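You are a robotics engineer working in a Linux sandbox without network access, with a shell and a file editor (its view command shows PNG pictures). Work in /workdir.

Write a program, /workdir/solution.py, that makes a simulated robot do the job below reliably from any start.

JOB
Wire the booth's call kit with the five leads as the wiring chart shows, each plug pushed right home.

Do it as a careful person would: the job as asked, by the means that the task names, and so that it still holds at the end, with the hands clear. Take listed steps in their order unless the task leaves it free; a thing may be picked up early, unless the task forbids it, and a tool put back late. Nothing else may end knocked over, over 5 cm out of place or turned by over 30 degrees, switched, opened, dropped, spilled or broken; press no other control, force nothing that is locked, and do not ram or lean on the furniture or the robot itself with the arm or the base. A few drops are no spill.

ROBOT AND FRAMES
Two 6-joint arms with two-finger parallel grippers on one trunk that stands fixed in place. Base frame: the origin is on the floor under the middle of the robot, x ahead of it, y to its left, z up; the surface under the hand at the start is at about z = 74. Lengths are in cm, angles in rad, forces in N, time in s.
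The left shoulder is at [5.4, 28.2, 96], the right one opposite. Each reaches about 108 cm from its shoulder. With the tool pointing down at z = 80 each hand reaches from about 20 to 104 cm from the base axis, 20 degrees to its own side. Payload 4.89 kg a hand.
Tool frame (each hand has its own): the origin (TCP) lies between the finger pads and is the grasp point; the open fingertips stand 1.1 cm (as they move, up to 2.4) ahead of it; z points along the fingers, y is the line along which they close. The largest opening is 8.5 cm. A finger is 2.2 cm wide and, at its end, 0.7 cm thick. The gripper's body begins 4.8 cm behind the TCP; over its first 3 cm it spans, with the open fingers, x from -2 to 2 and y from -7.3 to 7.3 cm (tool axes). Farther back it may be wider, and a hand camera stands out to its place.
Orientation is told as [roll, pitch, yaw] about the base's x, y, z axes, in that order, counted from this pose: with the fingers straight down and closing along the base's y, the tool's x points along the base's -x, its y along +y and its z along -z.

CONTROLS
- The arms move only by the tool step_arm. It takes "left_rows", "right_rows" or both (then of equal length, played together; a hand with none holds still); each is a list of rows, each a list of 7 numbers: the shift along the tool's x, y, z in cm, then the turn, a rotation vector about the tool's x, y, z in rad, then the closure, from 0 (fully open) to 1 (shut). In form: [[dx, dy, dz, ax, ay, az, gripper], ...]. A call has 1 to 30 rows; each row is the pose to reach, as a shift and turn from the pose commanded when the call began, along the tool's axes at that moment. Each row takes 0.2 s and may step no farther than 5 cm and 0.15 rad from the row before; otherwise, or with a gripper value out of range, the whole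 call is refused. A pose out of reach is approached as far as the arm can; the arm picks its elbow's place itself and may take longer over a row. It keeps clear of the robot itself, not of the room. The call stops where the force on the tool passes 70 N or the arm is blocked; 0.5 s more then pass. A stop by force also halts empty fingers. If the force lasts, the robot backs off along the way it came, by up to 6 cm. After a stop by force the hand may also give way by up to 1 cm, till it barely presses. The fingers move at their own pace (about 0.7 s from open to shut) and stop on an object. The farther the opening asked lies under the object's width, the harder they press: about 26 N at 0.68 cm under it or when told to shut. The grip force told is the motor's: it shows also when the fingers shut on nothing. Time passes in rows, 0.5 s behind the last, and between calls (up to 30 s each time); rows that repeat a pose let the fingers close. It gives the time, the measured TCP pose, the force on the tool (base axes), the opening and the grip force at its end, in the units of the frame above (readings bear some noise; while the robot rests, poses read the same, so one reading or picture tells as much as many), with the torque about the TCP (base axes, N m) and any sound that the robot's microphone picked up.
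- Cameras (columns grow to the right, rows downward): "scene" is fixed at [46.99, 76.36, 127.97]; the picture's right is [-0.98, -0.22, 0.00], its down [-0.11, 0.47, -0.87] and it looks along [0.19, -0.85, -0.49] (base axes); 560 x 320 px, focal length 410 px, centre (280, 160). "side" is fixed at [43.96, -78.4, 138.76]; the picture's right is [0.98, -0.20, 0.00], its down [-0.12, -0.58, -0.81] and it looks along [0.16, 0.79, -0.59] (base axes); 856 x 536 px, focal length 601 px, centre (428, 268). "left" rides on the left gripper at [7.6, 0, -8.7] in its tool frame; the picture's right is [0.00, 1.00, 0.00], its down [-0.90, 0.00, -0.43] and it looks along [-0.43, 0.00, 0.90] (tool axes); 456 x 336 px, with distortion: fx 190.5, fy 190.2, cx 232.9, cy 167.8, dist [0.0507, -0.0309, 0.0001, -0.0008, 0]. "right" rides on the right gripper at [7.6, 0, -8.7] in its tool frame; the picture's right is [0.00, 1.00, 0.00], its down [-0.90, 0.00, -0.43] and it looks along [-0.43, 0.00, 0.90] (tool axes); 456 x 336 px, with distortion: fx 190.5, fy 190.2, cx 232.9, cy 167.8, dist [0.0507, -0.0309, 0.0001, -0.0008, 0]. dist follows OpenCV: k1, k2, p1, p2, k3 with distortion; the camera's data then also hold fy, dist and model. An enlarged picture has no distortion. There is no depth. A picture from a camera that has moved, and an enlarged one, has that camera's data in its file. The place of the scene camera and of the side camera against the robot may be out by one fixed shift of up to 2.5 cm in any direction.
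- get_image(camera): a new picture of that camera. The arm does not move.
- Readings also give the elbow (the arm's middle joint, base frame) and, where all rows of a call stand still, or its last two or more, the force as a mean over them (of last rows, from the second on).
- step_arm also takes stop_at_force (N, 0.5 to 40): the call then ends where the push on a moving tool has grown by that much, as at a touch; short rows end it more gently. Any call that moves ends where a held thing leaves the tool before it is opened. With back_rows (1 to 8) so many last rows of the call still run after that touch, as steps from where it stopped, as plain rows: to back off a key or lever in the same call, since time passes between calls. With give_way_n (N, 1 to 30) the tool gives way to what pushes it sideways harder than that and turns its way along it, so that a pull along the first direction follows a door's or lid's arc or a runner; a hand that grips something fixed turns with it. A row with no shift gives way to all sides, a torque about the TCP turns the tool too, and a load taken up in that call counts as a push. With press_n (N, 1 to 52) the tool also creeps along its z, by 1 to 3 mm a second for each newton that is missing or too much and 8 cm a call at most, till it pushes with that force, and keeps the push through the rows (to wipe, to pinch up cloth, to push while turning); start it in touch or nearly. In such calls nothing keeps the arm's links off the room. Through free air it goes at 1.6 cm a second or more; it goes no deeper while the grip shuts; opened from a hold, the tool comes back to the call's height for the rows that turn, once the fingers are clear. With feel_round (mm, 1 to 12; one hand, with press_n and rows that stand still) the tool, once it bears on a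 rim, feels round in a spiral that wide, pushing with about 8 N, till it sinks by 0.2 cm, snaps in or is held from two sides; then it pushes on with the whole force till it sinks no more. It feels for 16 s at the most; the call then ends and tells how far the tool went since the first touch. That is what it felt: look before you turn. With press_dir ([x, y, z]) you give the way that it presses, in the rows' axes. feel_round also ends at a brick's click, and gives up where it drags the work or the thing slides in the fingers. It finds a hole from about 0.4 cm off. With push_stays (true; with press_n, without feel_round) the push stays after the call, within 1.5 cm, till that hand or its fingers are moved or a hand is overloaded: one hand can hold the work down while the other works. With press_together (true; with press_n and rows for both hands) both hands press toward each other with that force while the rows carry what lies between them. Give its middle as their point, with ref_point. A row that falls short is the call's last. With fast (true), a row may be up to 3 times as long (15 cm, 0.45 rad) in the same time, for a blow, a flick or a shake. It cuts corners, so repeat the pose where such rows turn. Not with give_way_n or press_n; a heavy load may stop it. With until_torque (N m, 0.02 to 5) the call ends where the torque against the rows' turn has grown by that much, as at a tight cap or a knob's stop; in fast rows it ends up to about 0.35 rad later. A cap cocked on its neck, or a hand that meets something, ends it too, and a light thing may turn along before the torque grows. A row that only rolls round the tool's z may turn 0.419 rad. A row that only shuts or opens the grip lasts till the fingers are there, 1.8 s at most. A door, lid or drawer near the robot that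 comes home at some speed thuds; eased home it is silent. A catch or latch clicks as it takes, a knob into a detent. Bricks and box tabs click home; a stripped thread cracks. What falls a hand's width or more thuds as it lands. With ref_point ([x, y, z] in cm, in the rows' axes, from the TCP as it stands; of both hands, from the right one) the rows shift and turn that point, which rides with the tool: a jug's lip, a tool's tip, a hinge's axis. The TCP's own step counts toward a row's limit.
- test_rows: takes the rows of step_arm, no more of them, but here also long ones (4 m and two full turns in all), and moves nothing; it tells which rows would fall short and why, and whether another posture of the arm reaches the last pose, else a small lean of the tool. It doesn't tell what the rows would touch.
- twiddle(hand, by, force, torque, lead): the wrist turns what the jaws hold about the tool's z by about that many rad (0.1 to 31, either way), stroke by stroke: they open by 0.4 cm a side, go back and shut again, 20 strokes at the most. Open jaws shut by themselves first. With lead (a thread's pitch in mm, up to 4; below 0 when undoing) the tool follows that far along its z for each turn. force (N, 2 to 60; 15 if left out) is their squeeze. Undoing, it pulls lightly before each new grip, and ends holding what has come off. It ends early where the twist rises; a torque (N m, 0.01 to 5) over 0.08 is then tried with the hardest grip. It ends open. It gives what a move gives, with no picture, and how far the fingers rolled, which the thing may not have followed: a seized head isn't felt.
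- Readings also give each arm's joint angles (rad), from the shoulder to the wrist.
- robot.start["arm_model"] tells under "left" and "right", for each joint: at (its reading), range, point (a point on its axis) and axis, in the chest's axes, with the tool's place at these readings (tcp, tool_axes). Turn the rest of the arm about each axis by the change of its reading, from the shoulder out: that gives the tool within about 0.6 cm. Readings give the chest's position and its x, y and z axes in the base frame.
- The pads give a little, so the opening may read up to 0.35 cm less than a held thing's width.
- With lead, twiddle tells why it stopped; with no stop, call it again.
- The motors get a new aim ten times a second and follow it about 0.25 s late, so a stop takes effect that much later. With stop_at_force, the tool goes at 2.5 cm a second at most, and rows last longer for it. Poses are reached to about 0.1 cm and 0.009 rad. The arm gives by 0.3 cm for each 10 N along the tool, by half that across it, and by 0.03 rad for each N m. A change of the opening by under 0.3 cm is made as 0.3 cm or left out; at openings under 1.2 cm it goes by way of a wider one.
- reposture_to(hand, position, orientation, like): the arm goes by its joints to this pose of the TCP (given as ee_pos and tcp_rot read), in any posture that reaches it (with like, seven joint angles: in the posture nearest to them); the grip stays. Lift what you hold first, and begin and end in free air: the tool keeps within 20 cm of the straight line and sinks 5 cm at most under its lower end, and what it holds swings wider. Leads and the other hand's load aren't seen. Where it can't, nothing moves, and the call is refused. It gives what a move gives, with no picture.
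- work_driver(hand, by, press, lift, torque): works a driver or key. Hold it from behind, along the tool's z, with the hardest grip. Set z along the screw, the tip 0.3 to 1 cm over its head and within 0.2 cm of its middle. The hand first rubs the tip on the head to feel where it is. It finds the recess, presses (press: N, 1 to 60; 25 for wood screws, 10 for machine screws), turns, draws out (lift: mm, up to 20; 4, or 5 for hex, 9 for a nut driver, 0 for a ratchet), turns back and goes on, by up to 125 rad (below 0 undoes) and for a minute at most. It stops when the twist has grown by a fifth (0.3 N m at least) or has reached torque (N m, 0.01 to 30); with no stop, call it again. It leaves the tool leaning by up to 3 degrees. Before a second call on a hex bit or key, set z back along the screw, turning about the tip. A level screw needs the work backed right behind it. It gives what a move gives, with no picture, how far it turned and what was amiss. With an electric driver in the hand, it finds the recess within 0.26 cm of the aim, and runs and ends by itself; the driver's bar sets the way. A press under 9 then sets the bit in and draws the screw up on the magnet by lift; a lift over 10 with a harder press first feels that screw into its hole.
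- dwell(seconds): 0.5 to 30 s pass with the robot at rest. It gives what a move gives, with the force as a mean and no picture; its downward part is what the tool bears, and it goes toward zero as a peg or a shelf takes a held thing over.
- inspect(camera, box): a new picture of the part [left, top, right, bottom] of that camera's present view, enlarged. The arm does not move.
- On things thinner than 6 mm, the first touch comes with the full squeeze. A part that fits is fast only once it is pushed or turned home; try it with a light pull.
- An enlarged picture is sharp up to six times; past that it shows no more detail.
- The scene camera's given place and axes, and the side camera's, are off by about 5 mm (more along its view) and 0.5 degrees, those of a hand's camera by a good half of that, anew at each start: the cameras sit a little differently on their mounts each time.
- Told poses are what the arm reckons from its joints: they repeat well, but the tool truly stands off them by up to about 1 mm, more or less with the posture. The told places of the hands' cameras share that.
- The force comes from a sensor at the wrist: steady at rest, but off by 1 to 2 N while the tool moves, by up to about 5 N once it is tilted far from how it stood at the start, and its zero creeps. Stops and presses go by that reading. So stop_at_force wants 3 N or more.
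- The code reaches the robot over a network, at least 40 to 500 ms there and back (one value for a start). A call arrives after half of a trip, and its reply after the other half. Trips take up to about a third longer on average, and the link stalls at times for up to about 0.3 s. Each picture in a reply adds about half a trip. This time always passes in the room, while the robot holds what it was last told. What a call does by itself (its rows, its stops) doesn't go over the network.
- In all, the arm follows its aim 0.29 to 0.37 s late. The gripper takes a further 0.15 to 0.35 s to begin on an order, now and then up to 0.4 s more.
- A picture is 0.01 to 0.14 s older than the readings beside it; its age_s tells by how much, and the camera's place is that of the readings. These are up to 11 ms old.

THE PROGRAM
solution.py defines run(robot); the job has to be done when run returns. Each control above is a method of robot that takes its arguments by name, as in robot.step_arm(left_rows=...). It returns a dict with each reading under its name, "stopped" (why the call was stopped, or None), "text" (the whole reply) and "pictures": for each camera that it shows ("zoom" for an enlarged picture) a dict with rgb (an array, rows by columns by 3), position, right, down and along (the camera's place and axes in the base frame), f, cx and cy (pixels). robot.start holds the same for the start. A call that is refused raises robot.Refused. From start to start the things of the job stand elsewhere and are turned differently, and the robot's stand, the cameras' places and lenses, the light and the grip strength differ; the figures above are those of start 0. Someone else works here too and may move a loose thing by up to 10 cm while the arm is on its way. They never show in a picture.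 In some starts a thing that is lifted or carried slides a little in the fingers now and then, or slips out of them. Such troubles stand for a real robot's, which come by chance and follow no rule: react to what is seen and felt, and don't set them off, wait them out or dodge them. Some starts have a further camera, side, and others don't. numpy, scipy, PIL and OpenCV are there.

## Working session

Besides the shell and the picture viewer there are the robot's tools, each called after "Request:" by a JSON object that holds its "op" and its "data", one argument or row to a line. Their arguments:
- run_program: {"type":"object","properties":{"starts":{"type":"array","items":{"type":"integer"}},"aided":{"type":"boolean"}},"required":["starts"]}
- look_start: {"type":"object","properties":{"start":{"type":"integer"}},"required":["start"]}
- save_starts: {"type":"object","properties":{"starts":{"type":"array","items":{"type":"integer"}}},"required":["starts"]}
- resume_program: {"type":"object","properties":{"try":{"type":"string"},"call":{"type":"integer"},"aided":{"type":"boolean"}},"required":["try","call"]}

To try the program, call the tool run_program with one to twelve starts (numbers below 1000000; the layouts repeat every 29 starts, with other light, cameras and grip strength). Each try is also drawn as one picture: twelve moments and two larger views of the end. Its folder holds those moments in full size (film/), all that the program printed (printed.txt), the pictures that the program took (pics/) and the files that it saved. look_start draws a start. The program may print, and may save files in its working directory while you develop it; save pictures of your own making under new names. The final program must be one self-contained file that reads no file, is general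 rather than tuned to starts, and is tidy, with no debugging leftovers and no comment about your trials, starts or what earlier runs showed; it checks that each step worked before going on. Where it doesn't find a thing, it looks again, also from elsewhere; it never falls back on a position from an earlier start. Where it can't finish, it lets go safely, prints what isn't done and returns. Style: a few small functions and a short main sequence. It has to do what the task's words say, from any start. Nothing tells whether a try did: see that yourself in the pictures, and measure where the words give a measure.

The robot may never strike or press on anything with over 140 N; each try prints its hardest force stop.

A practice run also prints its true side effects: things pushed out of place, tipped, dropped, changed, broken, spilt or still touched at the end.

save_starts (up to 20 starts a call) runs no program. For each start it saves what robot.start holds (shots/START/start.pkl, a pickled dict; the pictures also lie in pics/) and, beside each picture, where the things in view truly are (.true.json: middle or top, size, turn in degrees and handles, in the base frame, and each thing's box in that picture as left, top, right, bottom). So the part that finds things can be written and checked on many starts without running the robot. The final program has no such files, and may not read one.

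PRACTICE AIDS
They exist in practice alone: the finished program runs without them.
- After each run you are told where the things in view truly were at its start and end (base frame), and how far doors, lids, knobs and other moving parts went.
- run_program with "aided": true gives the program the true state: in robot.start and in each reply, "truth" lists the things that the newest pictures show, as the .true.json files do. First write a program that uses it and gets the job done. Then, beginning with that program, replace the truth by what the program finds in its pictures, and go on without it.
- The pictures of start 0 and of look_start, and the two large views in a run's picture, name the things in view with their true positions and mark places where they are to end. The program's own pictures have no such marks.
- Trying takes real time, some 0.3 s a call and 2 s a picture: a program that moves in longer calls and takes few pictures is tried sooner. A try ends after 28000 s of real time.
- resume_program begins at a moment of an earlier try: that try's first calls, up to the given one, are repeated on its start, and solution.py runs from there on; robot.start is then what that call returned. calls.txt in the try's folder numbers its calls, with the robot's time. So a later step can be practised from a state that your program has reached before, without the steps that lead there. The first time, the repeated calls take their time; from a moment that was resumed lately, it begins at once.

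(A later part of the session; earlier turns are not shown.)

Request:
{"op": "run_program", "data": {
  "starts": [1015,1016,1017,1018,1019,1020,1021,1022,1023,1024,1025,1026]
}}

```text
start 1015: the program ran to its end; ended at 537 s after 366 calls; force stops 0; side effects: none; picture: runs/028_start1015/film.png
truly, at the start (base frame, cm): blue lead middle [58.7, 20.7, 74.6]; blue plug middle [71.2, 17.5, 74.6], turned -127.0 degrees; blue plug middle [65.4, 9.9, 74.6], turned -127.0 degrees; red lead middle [48.1, 25.3, 74.2]; red plug middle [60.9, 25.0, 74.6], turned -113.0 degrees; red plug middle [57.1, 16.1, 74.6], turned -113.0 degrees; black lead middle [53.1, -3.6, 74.3]; black plug middle [63.3, 4.0, 74.6], turned -76.0 degrees; black plug middle [65.7, -5.3, 74.6], turned -76.0 degrees; green lead middle [60.1, -15.6, 74.3]; green plug middle [72.9, -15.5, 74.5], turned -112.0 degrees; green plug middle [69.3, -24.4, 74.5], turned -112.0 degrees; yellow lead middle [54.7, -34.2, 74.3]; yellow plug middle [66.8, -29.6, 74.5], turned -91.0 degrees; yellow plug middle [66.7, -39.2, 74.5], turned -91.0 degrees; tap bonnet middle [83.0, -56.0, 76.3], turned -90.0 degrees
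truly, at the end (base frame, cm): blue lead middle [63.7, 15.8, 75.9]; blue plug middle [75.1, 24.0, 77.9], turned -90.0 degrees; blue plug middle [75.0, 7.8, 78.0], turned -90.0 degrees; red lead middle [64.6, 24.3, 76.1]; red plug middle [74.9, 36.0, 78.0], turned -90.0 degrees; red plug middle [75.0, 12.4, 78.0], turned -90.0 degrees; black lead middle [63.6, -5.1, 75.9]; black plug middle [74.9, 3.2, 78.0], turned -90.0 degrees; black plug middle [75.0, -12.5, 78.0], turned -90.0 degrees; green lead middle [64.2, -12.0, 76.1]; green plug middle [75.0, -1.4, 78.0], turned -90.0 degrees; green plug middle [74.9, -23.0, 77.9], turned -90.0 degrees; yellow lead middle [63.3, -33.2, 76.0]; yellow plug middle [75.2, -28.0, 78.0], turned -90.0 degrees; yellow plug middle [75.2, -38.0, 78.0], turned -90.0 degrees; tap bonnet middle [83.0, -56.0, 76.3], turned -90.0 degrees
All ten plugs are home.

start 1016: the program ran to its end; ended at 909 s after 580 calls; force stops 0; side effects: none; picture: runs/028_start1016/film.png
truly, at the start (base frame, cm): blue lead middle [55.2, 13.0, 74.4]; blue plug middle [63.6, 22.9, 74.6], turned -61.0 degrees; blue plug middle [68.0, 14.5, 74.6], turned -63.0 degrees; red lead middle [52.4, 33.5, 74.3]; red plug middle [60.6, 43.4, 74.6], turned -62.0 degrees; red plug middle [65.2, 34.9, 74.6], turned -62.0 degrees; black lead middle [54.6, 4.4, 74.3]; black plug middle [66.5, 8.4, 74.6], turned -94.0 degrees; black plug middle [66.4, -0.8, 74.6], turned -94.0 degrees; green lead middle [48.6, -15.2, 74.3]; green plug middle [57.6, -8.6, 74.5], turned -62.0 degrees; green plug middle [62.1, -17.1, 74.5], turned -62.0 degrees; yellow lead middle [42.8, -24.2, 74.2]; yellow plug middle [55.7, -22.2, 74.5], turned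 -103.0 degrees; yellow plug middle [53.5, -31.5, 74.5], turned -103.0 degrees
truly, at the end (base frame, cm): blue lead middle [59.7, 17.7, 75.9]; blue plug middle [70.1, 28.9, 78.0], turned -88.0 degrees; blue plug middle [70.1, 12.8, 78.0], turned -90.0 degrees; red lead middle [59.5, 29.1, 76.3]; red plug middle [70.0, 41.0, 78.0], turned -90.0 degrees; red plug middle [70.0, 17.4, 78.0], turned -90.0 degrees; black lead middle [59.1, 1.5, 75.8]; black plug middle [69.9, 8.2, 78.1], turned -90.0 degrees; black plug middle [69.8, -7.4, 77.9], turned -92.0 degrees; green lead middle [59.5, -5.4, 76.2]; green plug middle [69.9, 3.6, 77.9], turned -90.0 degrees; green plug middle [69.8, -17.9, 78.0], turned -91.0 degrees; yellow lead middle [58.3, -27.8, 76.0]; yellow plug middle [70.1, -23.0, 78.0], turned -90.0 degrees; yellow plug middle [70.2, -33.0, 78.0], turned -90.0 degrees; tap bonnet middle [78.0, -51.0, 76.3], turned -90.0 degrees
The plug in HUB: LAN came out and has to go in again.
All ten plugs are home.

start 1017: the program ran to its end; ended at 525 s after 367 calls; force stops 0; side effects: none; picture: runs/028_start1017/film.png
truly, at the start (base frame, cm): blue lead middle [48.7, 15.5, 74.3]; blue plug middle [61.4, 12.8, 74.6], turned -124.0 degrees; blue plug middle [56.0, 4.9, 74.6], turned -124.0 degrees; red lead middle [55.8, 28.3, 74.3]; red plug middle [68.5, 27.3, 74.6], turned -117.0 degrees; red plug middle [64.2, 18.7, 74.6], turned -117.0 degrees; black lead middle [53.2, -14.6, 74.4]; black plug middle [60.2, -4.2, 74.6], turned -57.0 degrees; black plug middle [65.8, -12.0, 74.6], turned -58.0 degrees; green lead middle [49.4, -19.9, 74.3]; green plug middle [61.9, -17.1, 74.6], turned -98.0 degrees; green plug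 middle [60.3, -26.5, 74.5], turned -99.0 degrees; yellow lead middle [46.3, -39.5, 74.3]; yellow plug middle [57.1, -32.4, 74.5], turned -78.0 degrees; yellow plug middle [59.1, -41.8, 74.5], turned -78.0 degrees; wiring chart middle [94.0, 15.6, 87.3], turned -90.0 degrees
truly, at the end (base frame, cm): blue lead middle [58.6, 11.3, 75.9]; blue plug middle [70.1, 19.0, 78.0], turned -90.0 degrees; blue plug middle [70.1, 2.8, 78.0], turned -90.0 degrees; red lead middle [59.5, 19.1, 76.2]; red plug middle [70.0, 31.0, 78.0], turned -90.0 degrees; red plug middle [70.0, 7.4, 78.0], turned -90.0 degrees; black lead middle [58.6, -9.5, 76.0]; black plug middle [69.9, -1.8, 78.0], turned -90.0 degrees; black plug middle [69.9, -17.5, 78.0], turned -90.0 degrees; green lead middle [59.3, -17.1, 76.0]; green plug middle [70.0, -6.4, 78.0], turned -90.0 degrees; green plug middle [70.0, -28.0, 78.0], turned -90.0 degrees; yellow lead middle [58.3, -38.3, 76.0]; yellow plug middle [70.1, -33.0, 78.0], turned -90.0 degrees; yellow plug middle [70.1, -43.0, 78.0], turned -90.0 degrees; tap bonnet middle [78.0, -61.0, 76.3], turned -90.0 degrees
All ten plugs are home.

start 1018: the program ran to its end; ended at 640 s after 368 calls; force stops 0; side effects: none; picture: runs/028_start1018/film.png
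truly, at the start (base frame, cm): blue lead middle [47.7, 8.3, 74.3]; blue plug middle [59.7, 13.0, 74.6], turned -90.0 degrees; blue plug middle [59.7, 3.4, 74.6], turned -90.0 degrees; red lead middle [52.2, 26.8, 74.3]; red plug middle [61.0, 36.1, 74.6], turned -65.0 degrees; red plug middle [65.0, 27.4, 74.6], turned -65.0 degrees; black lead middle [50.7, 1.1, 74.4]; black plug middle [61.3, 8.0, 74.6], turned -80.0 degrees; black plug middle [63.3, -1.4, 74.6], turned -81.0 degrees; green lead middle [51.9, -26.2, 74.3]; green plug middle [62.1, -19.2, 74.5], turned -73.0 degrees; green plug middle [64.9, -28.4, 74.5], turned -73.0 degrees; yellow lead middle [46.7, -37.0, 74.3]; yellow plug middle [57.9, -30.5, 74.5], turned -82.0 degrees; yellow plug middle [59.3, -40.0, 74.5], turned -82.0 degrees; wiring chart middle [95.8, 5.5, 87.3], turned -87.0 degrees
truly, at the end (base frame, cm): blue lead middle [58.6, 11.4, 75.9]; blue plug middle [70.1, 19.0, 78.0], turned -90.0 degrees; blue plug middle [70.1, 2.9, 78.0], turned -90.0 degrees; red lead middle [59.5, 19.2, 76.2]; red plug middle [70.0, 31.0, 78.0], turned -90.0 degrees; red plug middle [69.9, 7.4, 78.0], turned -90.0 degrees; black lead middle [58.6, -9.7, 76.1]; black plug middle [69.9, -1.7, 78.1], turned -90.0 degrees; black plug middle [70.0, -17.5, 78.0], turned -90.0 degrees; green lead middle [59.2, -16.6, 76.0]; green plug middle [69.8, -6.4, 78.0], turned -89.0 degrees; green plug middle [70.0, -28.0, 78.0], turned -90.0 degrees; yellow lead middle [58.3, -38.6, 75.9]; yellow plug middle [70.1, -33.0, 78.0], turned -90.0 degrees; yellow plug middle [70.1, -43.0, 78.0], turned -90.0 degrees; tap bonnet middle [78.0, -61.0, 76.3], turned -90.0 degrees
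All ten plugs are home.

start 1019: the program ran to its end; ended at 512 s after 352 calls; force stops 0; side effects: none; picture: runs/028_start1019/film.png
truly, at the start (base frame, cm): blue lead middle [60.0, 14.9, 74.3]; blue plug middle [72.9, 14.5, 74.6], turned -114.0 degrees; blue plug middle [69.1, 5.7, 74.6], turned -114.0 degrees; red lead middle [64.5, 27.7, 74.3]; red plug middle [74.9, 35.1, 74.6], turned -77.0 degrees; red plug middle [77.2, 25.8, 74.6], turned -77.0 degrees; black lead middle [61.3, -8.2, 74.3]; black plug middle [72.2, -1.6, 74.6], turned -81.0 degrees; black plug middle [73.7, -11.1, 74.6], turned -81.0 degrees; green lead middle [53.6, -20.1, 74.2]; green plug middle [65.6, -15.5, 74.5], turned -91.0 degrees; green plug middle [65.4, -25.1, 74.5], turned -91.0 degrees; yellow lead middle [56.6, -36.1, 74.3]; yellow plug middle [69.2, -33.2, 74.5], turned -99.0 degrees; yellow plug middle [67.8, -42.7, 74.5], turned -99.0 degrees
truly, at the end (base frame, cm): blue lead middle [68.6, 11.0, 75.9]; blue plug middle [80.1, 19.0, 78.0], turned -90.0 degrees; blue plug middle [80.1, 2.8, 78.0], turned -90.0 degrees; red lead middle [69.5, 19.2, 76.2]; red plug middle [80.0, 31.0, 78.0], turned -90.0 degrees; red plug middle [80.0, 7.4, 78.0], turned -90.0 degrees; black lead middle [68.6, -9.7, 76.0]; black plug middle [79.9, -1.8, 78.0], turned -90.0 degrees; black plug middle [79.9, -17.5, 78.0], turned -90.0 degrees; green lead middle [69.2, -17.2, 75.9]; green plug middle [79.8, -6.4, 78.0], turned -90.0 degrees; green plug middle [79.9, -28.0, 78.0], turned -90.0 degrees; yellow lead middle [68.3, -37.8, 76.0]; yellow plug middle [80.1, -33.0, 78.0], turned -90.0 degrees; yellow plug middle [80.1, -43.0, 78.0], turned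 -90.0 degrees; tap bonnet middle [88.0, -61.0, 76.3], turned -90.0 degrees
All ten plugs are home.

start 1020: the program ran to its end; ended at 617 s after 372 calls; force stops 0; side effects: none; picture: runs/028_start1020/film.png
truly, at the start (base frame, cm): blue lead middle [40.1, 5.1, 74.3]; blue plug middle [52.5, 8.8, 74.6], turned -95.0 degrees; blue plug middle [51.6, -0.8, 74.6], turned -95.0 degrees; red lead middle [43.2, 24.6, 74.3]; red plug middle [53.7, 31.9, 74.6], turned -77.0 degrees; red plug middle [55.8, 22.6, 74.6], turned -77.0 degrees; black lead middle [54.4, -5.7, 74.6]; black plug middle [64.0, 2.1, 74.6], turned -72.0 degrees; black plug middle [67.1, -7.0, 74.6], turned -72.0 degrees; green lead middle [48.1, -19.7, 74.3]; green plug middle [59.8, -14.8, 74.5], turned -89.0 degrees; green plug middle [60.0, -24.4, 74.5], turned -89.0 degrees; yellow lead middle [33.2, -24.9, 73.8]; yellow plug middle [44.8, -19.1, 74.6], turned -85.0 degrees; yellow plug middle [45.6, -28.7, 74.5], turned -85.0 degrees; wiring chart middle [92.8, 16.7, 87.3], turned -91.0 degrees
truly, at the end (base frame, cm): blue lead middle [53.9, 14.4, 76.0]; blue plug middle [65.2, 24.0, 78.0], turned -90.0 degrees; blue plug middle [65.1, 7.8, 78.0], turned -90.0 degrees; red lead middle [54.6, 24.1, 76.0]; red plug middle [64.9, 36.0, 78.0], turned -90.0 degrees; red plug middle [65.0, 12.4, 78.0], turned -90.0 degrees; black lead middle [54.7, -1.4, 76.0]; black plug middle [64.9, 3.2, 78.0], turned -91.0 degrees; black plug middle [64.9, -12.5, 78.0], turned -90.0 degrees; green lead middle [54.2, -12.2, 76.0]; green plug middle [64.9, -1.4, 78.0], turned -89.0 degrees; green plug middle [64.9, -23.0, 78.0], turned -90.0 degrees; yellow lead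 middle [53.3, -32.8, 76.0]; yellow plug middle [65.2, -28.0, 78.0], turned -90.0 degrees; yellow plug middle [65.1, -38.0, 78.0], turned -90.0 degrees; tap bonnet middle [73.0, -56.0, 76.3], turned -90.0 degrees
All ten plugs are home.

start 1021: the program ran to its end; ended at 763 s after 406 calls; force stops 0; side effects: none; picture: runs/028_start1021/film.png
truly, at the start (base frame, cm): blue lead middle [61.7, 12.8, 74.3]; blue plug middle [74.3, 15.7, 74.6], turned -99.0 degrees; blue plug middle [72.8, 6.2, 74.6], turned -99.0 degrees; red lead middle [62.8, 37.0, 74.2]; red plug middle [75.4, 34.9, 74.6], turned -122.0 degrees; red plug middle [70.4, 26.7, 74.6], turned -121.0 degrees; black lead middle [58.2, -7.7, 74.3]; black plug middle [68.3, 0.1, 74.6], turned -74.0 degrees; black plug middle [70.9, -9.2, 74.6], turned -74.0 degrees; green lead middle [62.1, -23.1, 74.3]; green plug middle [72.7, -16.0, 74.5], turned -78.0 degrees; green plug middle [74.7, -25.4, 74.5], turned -78.0 degrees; yellow lead middle [52.9, -32.1, 74.3]; yellow plug middle [61.7, -22.6, 74.6], turned -65.0 degrees; yellow plug middle [65.9, -31.3, 74.5], turned -65.0 degrees
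truly, at the end (base frame, cm): blue lead middle [68.6, 10.9, 75.9]; blue plug middle [80.1, 19.0, 78.0], turned -90.0 degrees; blue plug middle [80.1, 2.8, 78.0], turned -90.0 degrees; red lead middle [69.5, 19.2, 76.1]; red plug middle [80.0, 31.0, 78.0], turned -90.0 degrees; red plug middle [80.0, 7.4, 78.0], turned -90.0 degrees; black lead middle [69.1, -9.2, 76.0]; black plug middle [79.9, -1.8, 78.0], turned -89.0 degrees; black plug middle [79.9, -17.5, 78.1], turned -90.0 degrees; green lead middle [69.2, -17.2, 75.9]; green plug middle [79.9, -6.4, 78.0], turned -90.0 degrees; green plug middle [79.9, -27.9, 78.0], turned -91.0 degrees; yellow lead middle [68.4, -38.2, 76.0]; yellow plug middle [80.2, -33.0, 78.0], turned -90.0 degrees; yellow plug middle [80.2, -43.0, 78.0], turned -90.0 degrees; tap bonnet middle [88.0, -61.0, 76.3], turned -90.0 degrees
All ten plugs are home.

start 1022: the program ran to its end; ended at 593 s after 389 calls; force stops 0; side effects: none; picture: runs/028_start1022/film.png
truly, at the start (base frame, cm): blue lead middle [50.8, 4.5, 74.4]; blue plug middle [62.9, 9.3, 74.7], turned -89.0 degrees; blue plug middle [62.8, -0.3, 74.6], turned -90.0 degrees; red lead middle [59.3, 5.9, 74.3]; red plug middle [68.9, 14.3, 74.6], turned -71.0 degrees; red plug middle [72.1, 5.3, 74.6], turned -71.0 degrees; black lead middle [61.2, -10.4, 74.3]; black plug middle [73.3, -6.9, 74.6], turned -91.0 degrees; black plug middle [72.7, -16.2, 74.6], turned -98.0 degrees; green lead middle [57.0, -20.6, 74.3]; green plug middle [69.5, -22.3, 74.5], turned -119.0 degrees; green plug middle [65.0, -30.5, 74.5], turned -120.0 degrees; yellow lead middle [64.9, -45.6, 74.3]; yellow plug middle [77.7, -43.2, 74.5], turned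 -101.0 degrees; yellow plug middle [75.8, -52.6, 74.5], turned -101.0 degrees
truly, at the end (base frame, cm): blue lead middle [63.6, 5.8, 76.0]; blue plug middle [75.1, 14.0, 78.0], turned -90.0 degrees; blue plug middle [75.0, -2.2, 78.0], turned -90.0 degrees; red lead middle [64.6, 14.2, 75.9]; red plug middle [75.0, 26.0, 78.0], turned -90.0 degrees; red plug middle [74.9, 2.4, 78.0], turned -90.0 degrees; black lead middle [63.6, -14.5, 75.9]; black plug middle [74.9, -6.8, 78.0], turned -90.0 degrees; black plug middle [74.9, -22.5, 78.0], turned -90.0 degrees; green lead middle [64.1, -22.0, 76.1]; green plug middle [74.9, -11.4, 78.0], turned -90.0 degrees; green plug middle [74.8, -33.0, 78.0], turned -90.0 degrees; yellow lead middle [63.3, -42.9, 75.9]; yellow plug middle [75.1, -38.0, 78.0], turned -90.0 degrees; yellow plug middle [75.1, -48.0, 78.0], turned -90.0 degrees; tap bonnet middle [83.0, -66.0, 76.3], turned -90.0 degrees
All ten plugs are home.

start 1023: the program ran to its end; ended at 620 s after 414 calls; force stops 0; side effects: none; picture: runs/028_start1023/film.png
truly, at the start (base frame, cm): blue lead middle [57.9, 6.4, 74.4]; blue plug middle [68.5, 13.9, 74.6], turned -76.0 degrees; blue plug middle [70.8, 4.6, 74.6], turned -76.0 degrees; red lead middle [48.8, 29.4, 74.3]; red plug middle [61.6, 29.7, 74.6], turned -111.0 degrees; red plug middle [58.2, 20.7, 74.6], turned -111.0 degrees; black lead middle [61.6, 3.4, 74.3]; black plug middle [73.2, 8.9, 74.6], turned -87.0 degrees; black plug middle [73.7, -0.7, 74.6], turned -87.0 degrees; green lead middle [53.6, -13.4, 74.3]; green plug middle [63.2, -5.0, 74.5], turned -71.0 degrees; green plug middle [66.3, -14.1, 74.5], turned -71.0 degrees; yellow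 lead middle [49.4, -29.3, 74.3]; yellow plug middle [59.8, -21.4, 74.5], turned -75.0 degrees; yellow plug middle [62.4, -30.7, 74.5], turned -75.0 degrees
truly, at the end (base frame, cm): blue lead middle [63.6, 21.1, 75.9]; blue plug middle [75.1, 29.0, 78.0], turned -90.0 degrees; blue plug middle [75.1, 12.8, 78.0], turned -90.0 degrees; red lead middle [64.5, 29.2, 75.9]; red plug middle [74.9, 41.0, 78.0], turned -90.0 degrees; red plug middle [75.0, 17.4, 78.0], turned -90.0 degrees; black lead middle [63.7, -0.3, 76.0]; black plug middle [74.9, 8.2, 78.0], turned -90.0 degrees; black plug middle [74.9, -7.5, 78.0], turned -90.0 degrees; green lead middle [64.3, -7.0, 76.1]; green plug middle [74.9, 3.6, 78.0], turned -90.0 degrees; green plug middle [74.9, -18.0, 78.0], turned -90.0 degrees; yellow lead middle [63.3, -28.3, 76.0]; yellow plug middle [75.2, -23.0, 78.0], turned -90.0 degrees; yellow plug middle [75.2, -33.0, 78.0], turned -90.0 degrees; tap bonnet middle [83.0, -51.0, 76.3], turned -90.0 degrees
All ten plugs are home.

start 1024: the program ran to its end; ended at 677 s after 404 calls; force stops 0; side effects: none; picture: runs/028_start1024/film.png
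truly, at the start (base frame, cm): blue lead middle [59.2, 13.2, 74.3]; blue plug middle [71.3, 17.7, 74.6], turned -92.0 degrees; blue plug middle [71.1, 8.1, 74.6], turned -92.0 degrees; red lead middle [64.5, 30.5, 74.3]; red plug middle [77.3, 30.8, 74.6], turned -110.0 degrees; red plug middle [74.0, 21.8, 74.6], turned -110.0 degrees; black lead middle [61.7, -2.3, 74.3]; black plug middle [71.7, 0.0, 74.6], turned -80.0 degrees; black plug middle [73.5, -9.4, 74.6], turned -80.0 degrees; green lead middle [53.2, -4.8, 74.3]; green plug middle [65.0, -0.1, 74.5], turned -91.0 degrees; green plug middle [64.9, -9.7, 74.5], turned -91.0 degrees; yellow lead middle [56.8, -30.3, 74.3]; yellow plug middle [69.8, -31.3, 74.5], turned -116.0 degrees; yellow plug middle [65.5, -39.9, 74.5], turned -116.0 degrees; wiring chart middle [101.1, 15.1, 87.3], turned -90.0 degrees
truly, at the end (base frame, cm): blue lead middle [63.6, 15.6, 75.9]; blue plug middle [75.1, 24.0, 78.0], turned -90.0 degrees; blue plug middle [75.1, 7.8, 78.0], turned -90.0 degrees; red lead middle [64.6, 24.3, 76.0]; red plug middle [75.0, 36.0, 78.0], turned -90.0 degrees; red plug middle [74.9, 12.4, 78.0], turned -90.0 degrees; black lead middle [64.8, -1.3, 75.9]; black plug middle [74.9, 3.2, 78.0], turned -90.0 degrees; black plug middle [74.9, -12.5, 78.0], turned -90.0 degrees; green lead middle [64.2, -12.0, 75.8]; green plug middle [74.9, -1.4, 77.9], turned -90.0 degrees; green plug middle [74.9, -23.0, 78.0], turned -90.0 degrees; yellow lead middle [63.3, -32.7, 76.0]; yellow plug middle [75.2, -28.0, 78.0], turned -90.0 degrees; yellow plug middle [75.2, -38.0, 78.0], turned -90.0 degrees; tap bonnet middle [83.0, -56.0, 76.3], turned -90.0 degrees
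All ten plugs are home.

start 1025: the program ran to its end; ended at 500 s after 344 calls; force stops 0; side effects: none; picture: runs/028_start1025/film.png
truly, at the start (base frame, cm): blue lead middle [46.0, 23.6, 74.3]; blue plug middle [58.2, 27.8, 74.6], turned -93.0 degrees; blue plug middle [57.8, 18.2, 74.6], turned -93.0 degrees; red lead middle [47.7, 50.4, 74.3]; red plug middle [60.4, 50.8, 74.6], turned -110.0 degrees; red plug middle [57.2, 41.8, 74.6], turned -110.0 degrees; black lead middle [41.7, 17.2, 74.4]; black plug middle [52.9, 23.2, 74.6], turned -84.0 degrees; black plug middle [54.0, 13.6, 74.6], turned -84.0 degrees; green lead middle [39.0, -6.0, 74.3]; green plug middle [50.9, -1.5, 74.5], turned -91.0 degrees; green plug middle [50.7, -11.1, 74.5], turned -91.0 degrees; yellow lead middle [39.4, -17.6, 74.3]; yellow plug middle [52.3, -19.1, 74.5], turned -118.0 degrees; yellow plug middle [47.7, -27.5, 74.5], turned -118.0 degrees; wiring chart middle [91.0, 25.1, 87.3], turned -97.0 degrees
truly, at the end (base frame, cm): blue lead middle [53.6, 25.8, 75.9]; blue plug middle [65.1, 34.0, 78.0], turned -90.0 degrees; blue plug middle [65.1, 17.8, 78.0], turned -90.0 degrees; red lead middle [54.5, 34.1, 76.2]; red plug middle [65.0, 46.0, 78.0], turned -90.0 degrees; red plug middle [64.9, 22.4, 78.0], turned -90.0 degrees; black lead middle [53.6, 5.3, 75.9]; black plug middle [64.9, 13.2, 78.0], turned -90.0 degrees; black plug middle [64.9, -2.5, 77.9], turned -90.0 degrees; green lead middle [54.2, -2.1, 76.0]; green plug middle [65.0, 8.6, 78.0], turned -90.0 degrees; green plug middle [64.8, -13.0, 78.0], turned -90.0 degrees; yellow lead middle [53.3, -22.7, 76.0]; yellow plug middle [65.2, -18.0, 78.0], turned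 -90.0 degrees; yellow plug middle [65.1, -28.0, 78.0], turned -90.0 degrees; tap bonnet middle [73.0, -46.0, 76.3], turned -90.0 degrees
All ten plugs are home.

start 1026: the program ran to its end; ended at 555 s after 358 calls; force stops 0; side effects: none; picture: runs/028_start1026/film.png
truly, at the start (base frame, cm): blue lead middle [56.2, 20.5, 74.3]; blue plug middle [67.6, 26.5, 74.6], turned -83.0 degrees; blue plug middle [68.7, 17.0, 74.6], turned -86.0 degrees; red lead middle [54.5, 36.5, 74.3]; red plug middle [66.3, 41.3, 74.6], turned -90.0 degrees; red plug middle [66.4, 31.7, 74.6], turned -90.0 degrees; black lead middle [54.6, 8.7, 74.3]; black plug middle [67.2, 6.5, 74.6], turned -124.0 degrees; black plug middle [61.9, -1.5, 74.6], turned -123.0 degrees; green lead middle [54.3, -16.5, 74.3]; green plug middle [66.8, -13.1, 74.5], turned -97.0 degrees; green plug middle [65.2, -22.6, 74.5], turned -92.0 degrees; yellow lead middle [45.8, -25.6, 74.4]; yellow plug middle [57.0, -17.8, 74.6], turned -77.0 degrees; yellow plug middle [58.4, -29.3, 74.5], turned -82.0 degrees; wiring chart middle [95.3, 26.4, 87.3], turned -88.0 degrees
truly, at the end (base frame, cm): blue lead middle [58.6, 20.8, 75.9]; blue plug middle [70.2, 29.0, 78.0], turned -90.0 degrees; blue plug middle [70.1, 12.8, 78.0], turned -90.0 degrees; red lead middle [59.5, 29.1, 76.2]; red plug middle [70.0, 41.0, 78.0], turned -90.0 degrees; red plug middle [70.0, 17.4, 78.0], turned -90.0 degrees; black lead middle [58.6, 0.5, 75.9]; black plug middle [69.9, 8.2, 78.0], turned -90.0 degrees; black plug middle [69.9, -7.5, 78.0], turned -90.0 degrees; green lead middle [59.2, -7.3, 76.1]; green plug middle [69.9, 3.6, 78.0], turned -90.0 degrees; green plug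 middle [69.9, -18.0, 78.0], turned -90.0 degrees; yellow lead middle [58.3, -28.2, 75.9]; yellow plug middle [70.2, -23.0, 77.9], turned -90.0 degrees; yellow plug middle [70.1, -33.0, 78.0], turned -90.0 degrees; tap bonnet middle [78.0, -51.0, 76.3], turned -90.0 degrees
All ten plugs are home.
```

```bash
cd /workdir && cmp solution.py dev/main.py && wc -l solution.py && ls runs | tail -15
```

```text
896 solution.py
026_start345
026_start346
027_start275
028_start1015
028_start1016
028_start1017
028_start1018
028_start1019
028_start1020
028_start1021
028_start1022
028_start1023
028_start1024
028_start1025
028_start1026
```

View /workdir/runs/028_start1016/film.png

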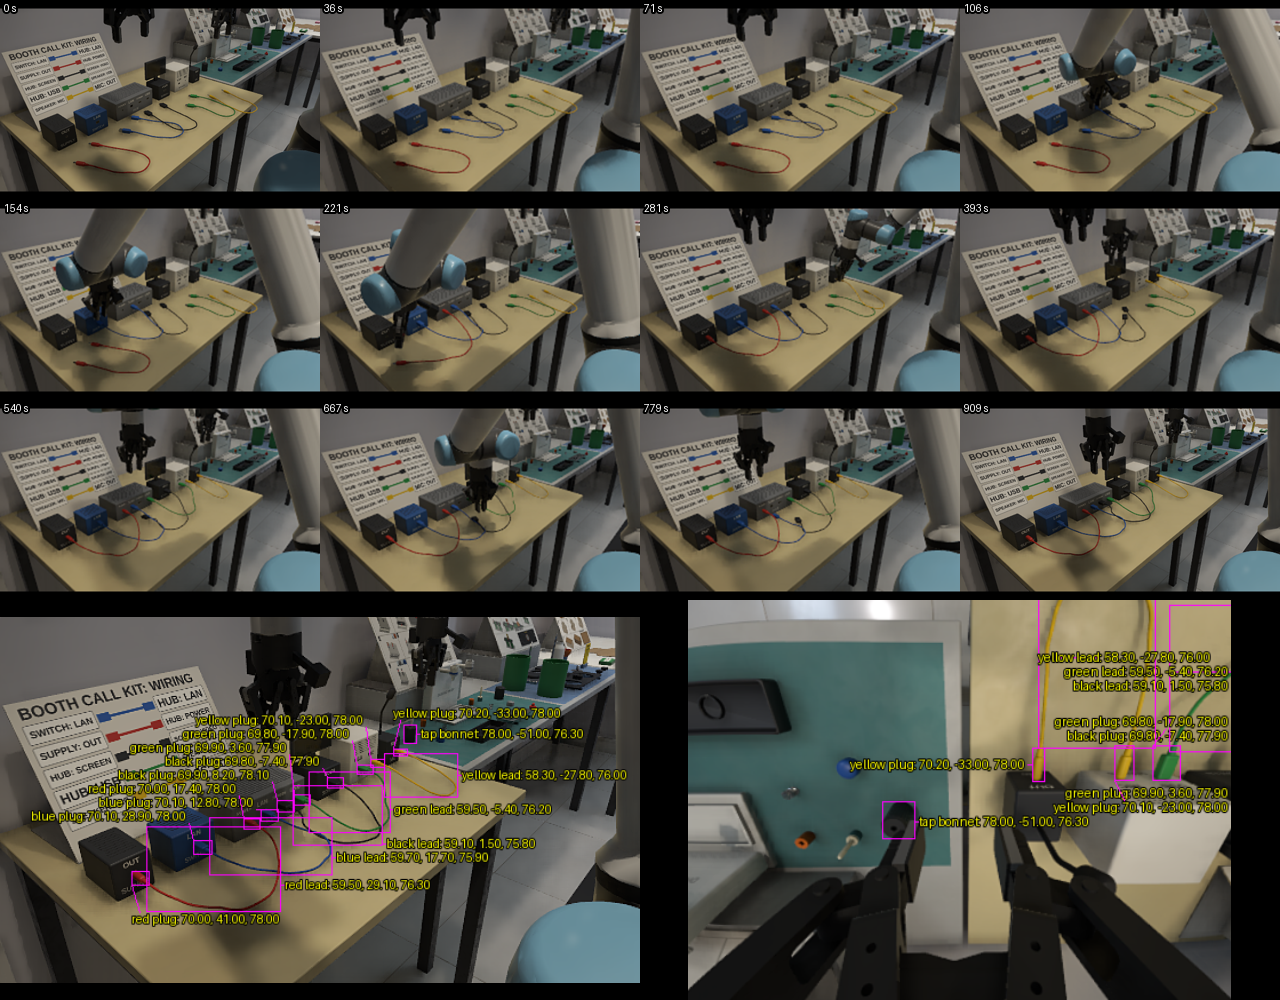

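Request:
{"op": "run_program", "data": {
  "starts": [1027,1028,1029,1030,1031,1032,1033,1034,1035],
  "aided": false
}}

```text
start 1027: the program ran to its end; ended at 739 s after 379 calls; force stops 0; side effects: none; picture: runs/029_start1027/film.png
truly, at the start (base frame, cm): blue lead middle [53.6, 21.7, 74.4]; blue plug middle [66.3, 19.4, 74.6], turned -122.0 degrees; blue plug middle [61.2, 11.3, 74.6], turned -121.0 degrees; red lead middle [51.6, 26.9, 74.3]; red plug middle [61.2, 35.6, 74.6], turned -71.0 degrees; red plug middle [64.3, 26.5, 74.6], turned -70.0 degrees; black lead middle [58.3, 12.3, 74.4]; black plug middle [71.0, 12.5, 74.6], turned -111.0 degrees; black plug middle [67.6, 3.5, 74.6], turned -111.0 degrees; green lead middle [58.2, -8.1, 74.3]; green plug middle [70.0, -3.3, 74.5], turned -90.0 degrees; green plug middle [70.0, -12.9, 74.5], turned -90.0 degrees; yellow lead middle [58.0, -30.8, 74.3]; yellow plug middle [65.8, -20.5, 74.5], turned -59.0 degrees; yellow plug middle [70.8, -28.7, 74.5], turned -59.0 degrees
truly, at the end (base frame, cm): blue lead middle [63.6, 25.5, 75.8]; blue plug middle [75.1, 34.0, 78.0], turned -89.0 degrees; blue plug middle [75.1, 17.8, 78.0], turned -91.0 degrees; red lead middle [67.1, 33.5, 76.8]; red plug middle [75.0, 22.4, 78.0], turned -90.0 degrees; red plug middle [74.9, 45.9, 78.0], turned -88.0 degrees; black lead middle [63.6, 5.9, 75.8]; black plug middle [74.9, 13.2, 77.9], turned -90.0 degrees; black plug middle [74.9, -2.5, 78.0], turned -90.0 degrees; green lead middle [64.2, -2.3, 76.1]; green plug middle [74.9, 8.6, 78.0], turned -89.0 degrees; green plug middle [74.9, -13.0, 78.0], turned -90.0 degrees; yellow lead middle [63.3, -23.3, 76.0]; yellow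 plug middle [75.2, -18.0, 78.0], turned -90.0 degrees; yellow plug middle [75.1, -28.0, 78.0], turned -89.0 degrees; tap bonnet middle [83.0, -46.0, 76.3], turned -90.0 degrees
All ten plugs are home.

start 1028: the program ran to its end; ended at 757 s after 392 calls; force stops 0; side effects: none; picture: runs/029_start1028/film.png
truly, at the start (base frame, cm): blue lead middle [50.6, 23.2, 74.4]; blue plug middle [62.6, 28.1, 74.7], turned -89.0 degrees; blue plug middle [62.7, 18.4, 74.6], turned -93.0 degrees; red lead middle [61.8, 28.5, 74.4]; red plug middle [72.2, 35.9, 74.6], turned -75.0 degrees; red plug middle [74.5, 26.7, 74.6], turned -78.0 degrees; black lead middle [57.2, 20.4, 74.4]; black plug middle [69.7, 18.2, 74.6], turned -124.0 degrees; black plug middle [64.7, 10.0, 74.6], turned -121.0 degrees; green lead middle [49.8, -6.7, 74.3]; green plug middle [62.0, -1.2, 74.5], turned -84.0 degrees; green plug middle [61.2, -10.5, 74.5], turned -83.0 degrees; yellow lead middle [47.9, -16.7, 74.3]; yellow plug middle [59.7, -15.0, 74.6], turned -107.0 degrees; yellow plug middle [59.5, -23.8, 74.5], turned -103.0 degrees
truly, at the end (base frame, cm): blue lead middle [64.0, 24.0, 75.9]; blue plug middle [75.1, 34.0, 78.0], turned -90.0 degrees; blue plug middle [75.1, 17.8, 78.0], turned -90.0 degrees; red lead middle [64.5, 34.1, 75.9]; red plug middle [75.0, 46.0, 78.0], turned -89.0 degrees; red plug middle [75.0, 22.4, 78.0], turned -91.0 degrees; black lead middle [64.5, 8.3, 76.0]; black plug middle [74.9, 13.2, 78.0], turned -90.0 degrees; black plug middle [74.9, -2.5, 78.0], turned -90.0 degrees; green lead middle [64.2, -2.1, 76.1]; green plug middle [74.9, 8.6, 78.0], turned -90.0 degrees; green plug middle [74.9, -13.0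, 78.1], turned -90.0 degrees; yellow lead middle [63.6, -21.3, 75.9]; yellow plug middle [75.2, -18.0, 78.0], turned -90.0 degrees; yellow plug middle [75.2, -28.0, 78.0], turned -90.0 degrees; tap bonnet middle [83.0, -46.0, 76.3], turned -90.0 degrees
All ten plugs are home.

start 1029: the program ran to its end; ended at 856 s after 494 calls; force stops 0; side effects: none; picture: runs/029_start1029/film.png
truly, at the start (base frame, cm): blue lead middle [45.6, 0.9, 74.5]; blue plug middle [52.9, 12.1, 74.6], turned -57.0 degrees; blue plug middle [57.9, 3.6, 74.7], turned -51.0 degrees; red lead middle [44.3, 20.6, 74.3]; red plug middle [53.0, 30.0, 74.6], turned -65.0 degrees; red plug middle [57.1, 21.4, 74.6], turned -65.0 degrees; black lead middle [49.1, -6.1, 74.3]; black plug middle [60.8, -1.2, 74.6], turned -86.0 degrees; black plug middle [61.0, -10.7, 74.6], turned -89.0 degrees; green lead middle [47.7, -8.9, 74.5]; green plug middle [60.0, -5.1, 74.5], turned -93.0 degrees; green plug middle [58.9, -14.6, 74.5], turned -97.0 degrees; yellow lead middle [49.8, -42.6, 74.3]; yellow plug middle [62.1, -38.4, 74.5], turned -93.0 degrees; yellow plug middle [61.6, -48.0, 74.5], turned -93.0 degrees; wiring chart middle [90.6, 11.2, 87.3], turned -92.0 degrees
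truly, at the end (base frame, cm): blue lead middle [53.6, 10.7, 75.9]; blue plug middle [65.1, 19.0, 78.0], turned -90.0 degrees; blue plug middle [65.0, 2.8, 78.0], turned -90.0 degrees; red lead middle [54.5, 19.1, 76.0]; red plug middle [64.8, 31.0, 78.0], turned -90.0 degrees; red plug middle [65.0, 7.4, 78.0], turned -90.0 degrees; black lead middle [53.6, -9.6, 75.8]; black plug middle [64.9, -1.8, 78.0], turned -90.0 degrees; black plug middle [64.9, -17.5, 78.0], turned -90.0 degrees; green lead middle [54.5, -16.8, 76.0]; green plug middle [64.9, -6.4, 78.1], turned -90.0 degrees; green plug middle [64.9, -28.0, 78.0], turned -91.0 degrees; yellow lead middle [53.3, -37.8, 76.0]; yellow plug middle [65.1, -33.0, 78.0], turned -90.0 degrees; yellow plug middle [65.2, -43.0, 78.0], turned -90.0 degrees; tap bonnet middle [73.0, -61.0, 76.3], turned -90.0 degrees
All ten plugs are home.

start 1030: the program ran to its end; ended at 741 s after 376 calls; force stops 0; side effects: none; picture: runs/029_start1030/film.png
truly, at the start (base frame, cm): blue lead middle [67.4, 7.5, 74.3]; blue plug middle [79.6, 11.7, 74.6], turned -93.0 degrees; blue plug middle [79.2, 2.1, 74.6], turned -93.0 degrees; red lead middle [62.3, 21.1, 74.3]; red plug middle [74.6, 24.6, 74.6], turned -96.0 degrees; red plug middle [73.6, 15.1, 74.6], turned -96.0 degrees; black lead middle [65.2, -15.5, 74.3]; black plug middle [75.6, -8.6, 74.6], turned -78.0 degrees; black plug middle [78.1, -17.9, 74.6], turned -76.0 degrees; green lead middle [66.4, -25.5, 74.4]; green plug middle [79.0, -25.2, 74.5], turned -108.0 degrees; green plug middle [76.3, -33.4, 74.5], turned -108.0 degrees; yellow lead middle [60.4, -47.3, 74.3]; yellow plug middle [71.1, -40.0, 74.5], turned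 -77.0 degrees; yellow plug middle [73.2, -49.3, 74.5], turned -77.0 degrees
truly, at the end (base frame, cm): blue lead middle [73.7, 6.0, 75.9]; blue plug middle [85.1, 14.0, 78.0], turned -90.0 degrees; blue plug middle [85.1, -2.1, 78.0], turned -90.0 degrees; red lead middle [74.5, 14.2, 76.2]; red plug middle [85.0, 26.0, 78.0], turned -90.0 degrees; red plug middle [85.0, 2.4, 78.1], turned -90.0 degrees; black lead middle [73.6, -14.7, 75.8]; black plug middle [84.9, -6.7, 77.9], turned -90.0 degrees; black plug middle [84.8, -22.4, 78.0], turned -90.0 degrees; green lead middle [74.2, -22.0, 76.2]; green plug middle [85.0, -11.3, 78.0], turned -90.0 degrees; green plug middle [85.0, -32.9, 78.0], turned -90.0 degrees; yellow lead middle [73.3, -43.2, 76.0]; yellow plug middle [85.2, -38.0, 78.0], turned -90.0 degrees; yellow plug middle [85.2, -48.0, 78.0], turned -90.0 degrees; tap bonnet middle [93.0, -66.0, 76.3], turned -90.0 degrees
All ten plugs are home.

start 1031: the program ran to its end; ended at 601 s after 369 calls; force stops 0; side effects: none; picture: runs/029_start1031/film.png
truly, at the start (base frame, cm): blue lead middle [63.2, 3.6, 74.3]; blue plug middle [75.0, 8.7, 74.6], turned -88.0 degrees; blue plug middle [75.4, -0.9, 74.6], turned -88.0 degrees; red lead middle [57.0, 25.5, 74.3]; red plug middle [69.7, 24.3, 74.6], turned -117.0 degrees; red plug middle [65.3, 15.8, 74.6], turned -117.0 degrees; black lead middle [61.2, 0.4, 74.4]; black plug middle [73.6, 3.3, 74.6], turned -99.0 degrees; black plug middle [72.1, -6.2, 74.6], turned -99.0 degrees; green lead middle [62.0, -19.3, 74.3]; green plug middle [73.6, -14.0, 74.5], turned -88.0 degrees; green plug middle [74.0, -23.6, 74.5], turned -88.0 degrees; yellow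 lead middle [54.8, -32.4, 74.3]; yellow plug middle [66.0, -25.8, 74.5], turned -81.0 degrees; yellow plug middle [67.5, -35.2, 74.5], turned -81.0 degrees
truly, at the end (base frame, cm): blue lead middle [69.0, 14.0, 76.0]; blue plug middle [80.1, 24.0, 78.0], turned -90.0 degrees; blue plug middle [80.1, 7.8, 78.0], turned -90.0 degrees; red lead middle [69.6, 24.2, 75.9]; red plug middle [80.0, 36.0, 78.0], turned -90.0 degrees; red plug middle [80.0, 12.4, 78.0], turned -90.0 degrees; black lead middle [69.5, -1.6, 75.9]; black plug middle [79.9, 3.2, 78.0], turned -90.0 degrees; black plug middle [79.8, -12.5, 78.0], turned -90.0 degrees; green lead middle [69.3, -12.2, 76.0]; green plug middle [79.9, -1.4, 78.0], turned -90.0 degrees; green plug middle [79.9, -23.0, 78.0], turned -90.0 degrees; yellow lead middle [68.5, -33.7, 75.9]; yellow plug middle [80.1, -28.0, 78.0], turned -90.0 degrees; yellow plug middle [80.2, -38.0, 78.0], turned -90.0 degrees; tap bonnet middle [88.0, -56.0, 76.3], turned -90.0 degrees
All ten plugs are home.

start 1032: the program ran to its end; ended at 618 s after 400 calls; force stops 0; side effects: none; picture: runs/029_start1032/film.png
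truly, at the start (base frame, cm): blue lead middle [57.4, 1.9, 74.4]; blue plug middle [67.1, 12.0, 74.7], turned -58.0 degrees; blue plug middle [69.2, 2.2, 74.6], turned -60.0 degrees; red lead middle [66.1, 13.1, 74.3]; red plug middle [74.4, 22.8, 74.6], turned -63.0 degrees; red plug middle [78.8, 14.2, 74.6], turned -62.0 degrees; black lead middle [64.2, -9.0, 74.3]; black plug middle [76.5, -5.0, 74.6], turned -93.0 degrees; black plug middle [75.6, -14.5, 74.6], turned -96.0 degrees; green lead middle [57.3, -22.8, 74.4]; green plug middle [69.9, -20.5, 74.5], turned -100.0 degrees; green plug middle [67.8, -29.5, 74.5], turned -99.0 degrees; yellow lead middle [59.0, -34.3, 74.4]; yellow plug middle [71.9, -35.7, 74.5], turned -115.0 degrees; yellow plug middle [67.4, -44.2, 74.5], turned -118.0 degrees
truly, at the end (base frame, cm): blue lead middle [69.2, 8.7, 76.2]; blue plug middle [80.0, 14.0, 78.0], turned -90.0 degrees; blue plug middle [80.1, -2.1, 78.0], turned -90.0 degrees; red lead middle [69.8, 12.8, 76.1]; red plug middle [80.0, 26.0, 78.0], turned -90.0 degrees; red plug middle [80.0, 2.4, 78.0], turned -90.0 degrees; black lead middle [68.6, -14.6, 75.9]; black plug middle [79.9, -6.7, 78.0], turned -90.0 degrees; black plug middle [79.8, -22.4, 78.0], turned -90.0 degrees; green lead middle [69.7, -24.1, 76.5]; green plug middle [79.9, -11.4, 78.0], turned -90.0 degrees; green plug middle [80.0, -32.9, 78.0], turned -90.0 degrees; yellow lead middle [69.3, -39.6, 76.1]; yellow plug middle [80.2, -38.0, 78.0], turned -90.0 degrees; yellow plug middle [80.2, -48.0, 78.0], turned -90.0 degrees; tap bonnet middle [88.0, -66.0, 76.3], turned -90.0 degrees
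All ten plugs are home.

start 1033: the program ran to its end; ended at 602 s after 402 calls; force stops 0; side effects: none; picture: runs/029_start1033/film.png
truly, at the start (base frame, cm): blue lead middle [53.2, 17.6, 74.3]; blue plug middle [63.8, 24.9, 74.6], turned -77.0 degrees; blue plug middle [66.0, 15.6, 74.6], turned -77.0 degrees; red lead middle [59.7, 37.8, 74.3]; red plug middle [70.3, 44.9, 74.6], turned -78.0 degrees; red plug middle [72.2, 35.5, 74.6], turned -78.0 degrees; black lead middle [61.7, -2.6, 74.3]; black plug middle [71.2, 5.9, 74.6], turned -70.0 degrees; black plug middle [74.4, -3.1, 74.6], turned -70.0 degrees; green lead middle [46.2, -3.8, 74.2]; green plug middle [56.5, 3.7, 74.5], turned -76.0 degrees; green plug middle [58.8, -5.7, 74.6], turned -76.0 degrees; yellow lead middle [57.6, -28.6, 74.3]; yellow plug middle [70.5, -27.3, 74.5], turned -106.0 degrees; yellow plug middle [67.9, -36.5, 74.5], turned -106.0 degrees; wiring chart middle [101.2, 18.5, 87.3], turned -89.0 degrees
truly, at the end (base frame, cm): blue lead middle [63.6, 20.8, 75.9]; blue plug middle [75.0, 29.0, 78.0], turned -90.0 degrees; blue plug middle [75.1, 12.8, 78.0], turned -90.0 degrees; red lead middle [64.5, 29.1, 76.2]; red plug middle [75.0, 41.0, 78.0], turned -90.0 degrees; red plug middle [75.0, 17.4, 78.0], turned -90.0 degrees; black lead middle [63.6, 0.3, 75.9]; black plug middle [74.9, 8.2, 78.0], turned -90.0 degrees; black plug middle [74.9, -7.5, 78.0], turned -90.0 degrees; green lead middle [64.2, -7.4, 76.1]; green plug middle [74.9, 3.6, 78.1], turned -90.0 degrees; green plug middle [74.9, -17.9, 78.0], turned -91.0 degrees; yellow lead middle [63.3, -27.7, 76.0]; yellow plug middle [75.2, -23.0, 78.0], turned -90.0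 degrees; yellow plug middle [75.1, -33.0, 78.0], turned -90.0 degrees; tap bonnet middle [83.0, -51.0, 76.3], turned -90.0 degrees
All ten plugs are home.

start 1034: the program ran to its end; ended at 485 s after 342 calls; force stops 0; side effects: none; picture: runs/029_start1034/film.png
truly, at the start (base frame, cm): blue lead middle [49.0, 20.9, 74.3]; blue plug middle [59.9, 27.8, 74.6], turned -80.0 degrees; blue plug middle [61.7, 18.4, 74.6], turned -80.0 degrees; red lead middle [42.3, 38.3, 74.3]; red plug middle [52.1, 46.5, 74.6], turned -72.0 degrees; red plug middle [55.1, 37.4, 74.6], turned -72.0 degrees; black lead middle [46.8, 9.5, 74.3]; black plug middle [58.6, 14.3, 74.6], turned -90.0 degrees; black plug middle [58.6, 4.7, 74.6], turned -90.0 degrees; green lead middle [49.0, 2.3, 74.4]; green plug middle [59.2, 9.9, 74.5], turned -75.0 degrees; green plug middle [61.7, 0.6, 74.5], turned -77.0 degrees; yellow lead middle [46.3, -9.9, 74.3]; yellow plug middle [59.1, -7.7, 74.5], turned -102.0 degrees; yellow plug middle [57.1, -17.1, 74.5], turned -102.0 degrees; wiring chart middle [93.2, 24.6, 87.3], turned -89.0 degrees
truly, at the end (base frame, cm): blue lead middle [53.6, 25.9, 75.9]; blue plug middle [65.1, 34.0, 78.0], turned -90.0 degrees; blue plug middle [65.1, 17.8, 78.0], turned -90.0 degrees; red lead middle [54.5, 34.3, 76.2]; red plug middle [65.0, 46.0, 78.0], turned -90.0 degrees; red plug middle [65.0, 22.4, 78.0], turned -90.0 degrees; black lead middle [53.6, 4.9, 75.9]; black plug middle [64.9, 13.2, 78.0], turned -90.0 degrees; black plug middle [64.9, -2.5, 78.0], turned -90.0 degrees; green lead middle [54.2, -2.0, 76.2]; green plug middle [64.9, 8.6, 78.0], turned -90.0 degrees; green plug middle [64.9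, -13.0, 78.0], turned -90.0 degrees; yellow lead middle [53.3, -23.3, 76.0]; yellow plug middle [65.1, -18.0, 78.0], turned -90.0 degrees; yellow plug middle [65.1, -28.0, 78.0], turned -90.0 degrees; tap bonnet middle [73.0, -46.0, 76.3], turned -90.0 degrees
All ten plugs are home.

start 1035: the program ran to its end; ended at 687 s after 402 calls; force stops 0; side effects: none; picture: runs/029_start1035/film.png
truly, at the start (base frame, cm): blue lead middle [62.2, 22.8, 74.3]; blue plug middle [75.1, 24.0, 74.6], turned -106.0 degrees; blue plug middle [72.4, 14.8, 74.6], turned -106.0 degrees; red lead middle [67.5, 34.1, 74.3]; red plug middle [75.9, 43.6, 74.6], turned -63.0 degrees; red plug middle [80.2, 35.1, 74.6], turned -63.0 degrees; black lead middle [63.6, 7.2, 74.3]; black plug middle [76.1, 9.7, 74.6], turned -101.0 degrees; black plug middle [74.3, 0.2, 74.6], turned -101.0 degrees; green lead middle [65.7, -17.9, 74.3]; green plug middle [72.0, -6.8, 74.5], turned -51.0 degrees; green plug middle [77.9, -14.3, 74.5], turned -51.0 degrees; yellow lead middle [64.0, -30.9, 74.3]; yellow plug middle [75.9, -25.6, 74.5], turned -88.0 degrees; yellow plug middle [76.3, -35.2, 74.5], turned -88.0 degrees
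truly, at the end (base frame, cm): blue lead middle [68.7, 21.0, 75.9]; blue plug middle [80.1, 29.0, 78.0], turned -90.0 degrees; blue plug middle [80.1, 12.8, 78.0], turned -90.0 degrees; red lead middle [69.5, 29.3, 76.1]; red plug middle [80.0, 41.0, 78.0], turned -90.0 degrees; red plug middle [79.9, 17.4, 78.0], turned -90.0 degrees; black lead middle [68.6, 0.5, 76.0]; black plug middle [79.9, 8.2, 78.0], turned -90.0 degrees; black plug middle [79.9, -7.5, 78.0], turned -90.0 degrees; green lead middle [69.2, -7.2, 76.0]; green plug middle [79.9, 3.6, 78.0], turned -90.0 degrees; green plug middle [79.9, -18.0, 78.0], turned -90.0 degrees; yellow lead middle [68.3, -28.3, 76.0]; yellow plug middle [80.2, -23.0, 78.0], turned -90.0 degrees; yellow plug middle [80.1, -33.0, 78.0], turned -90.0 degrees; tap bonnet middle [88.0, -51.0, 76.3], turned -90.0 degrees
All ten plugs are home.
```

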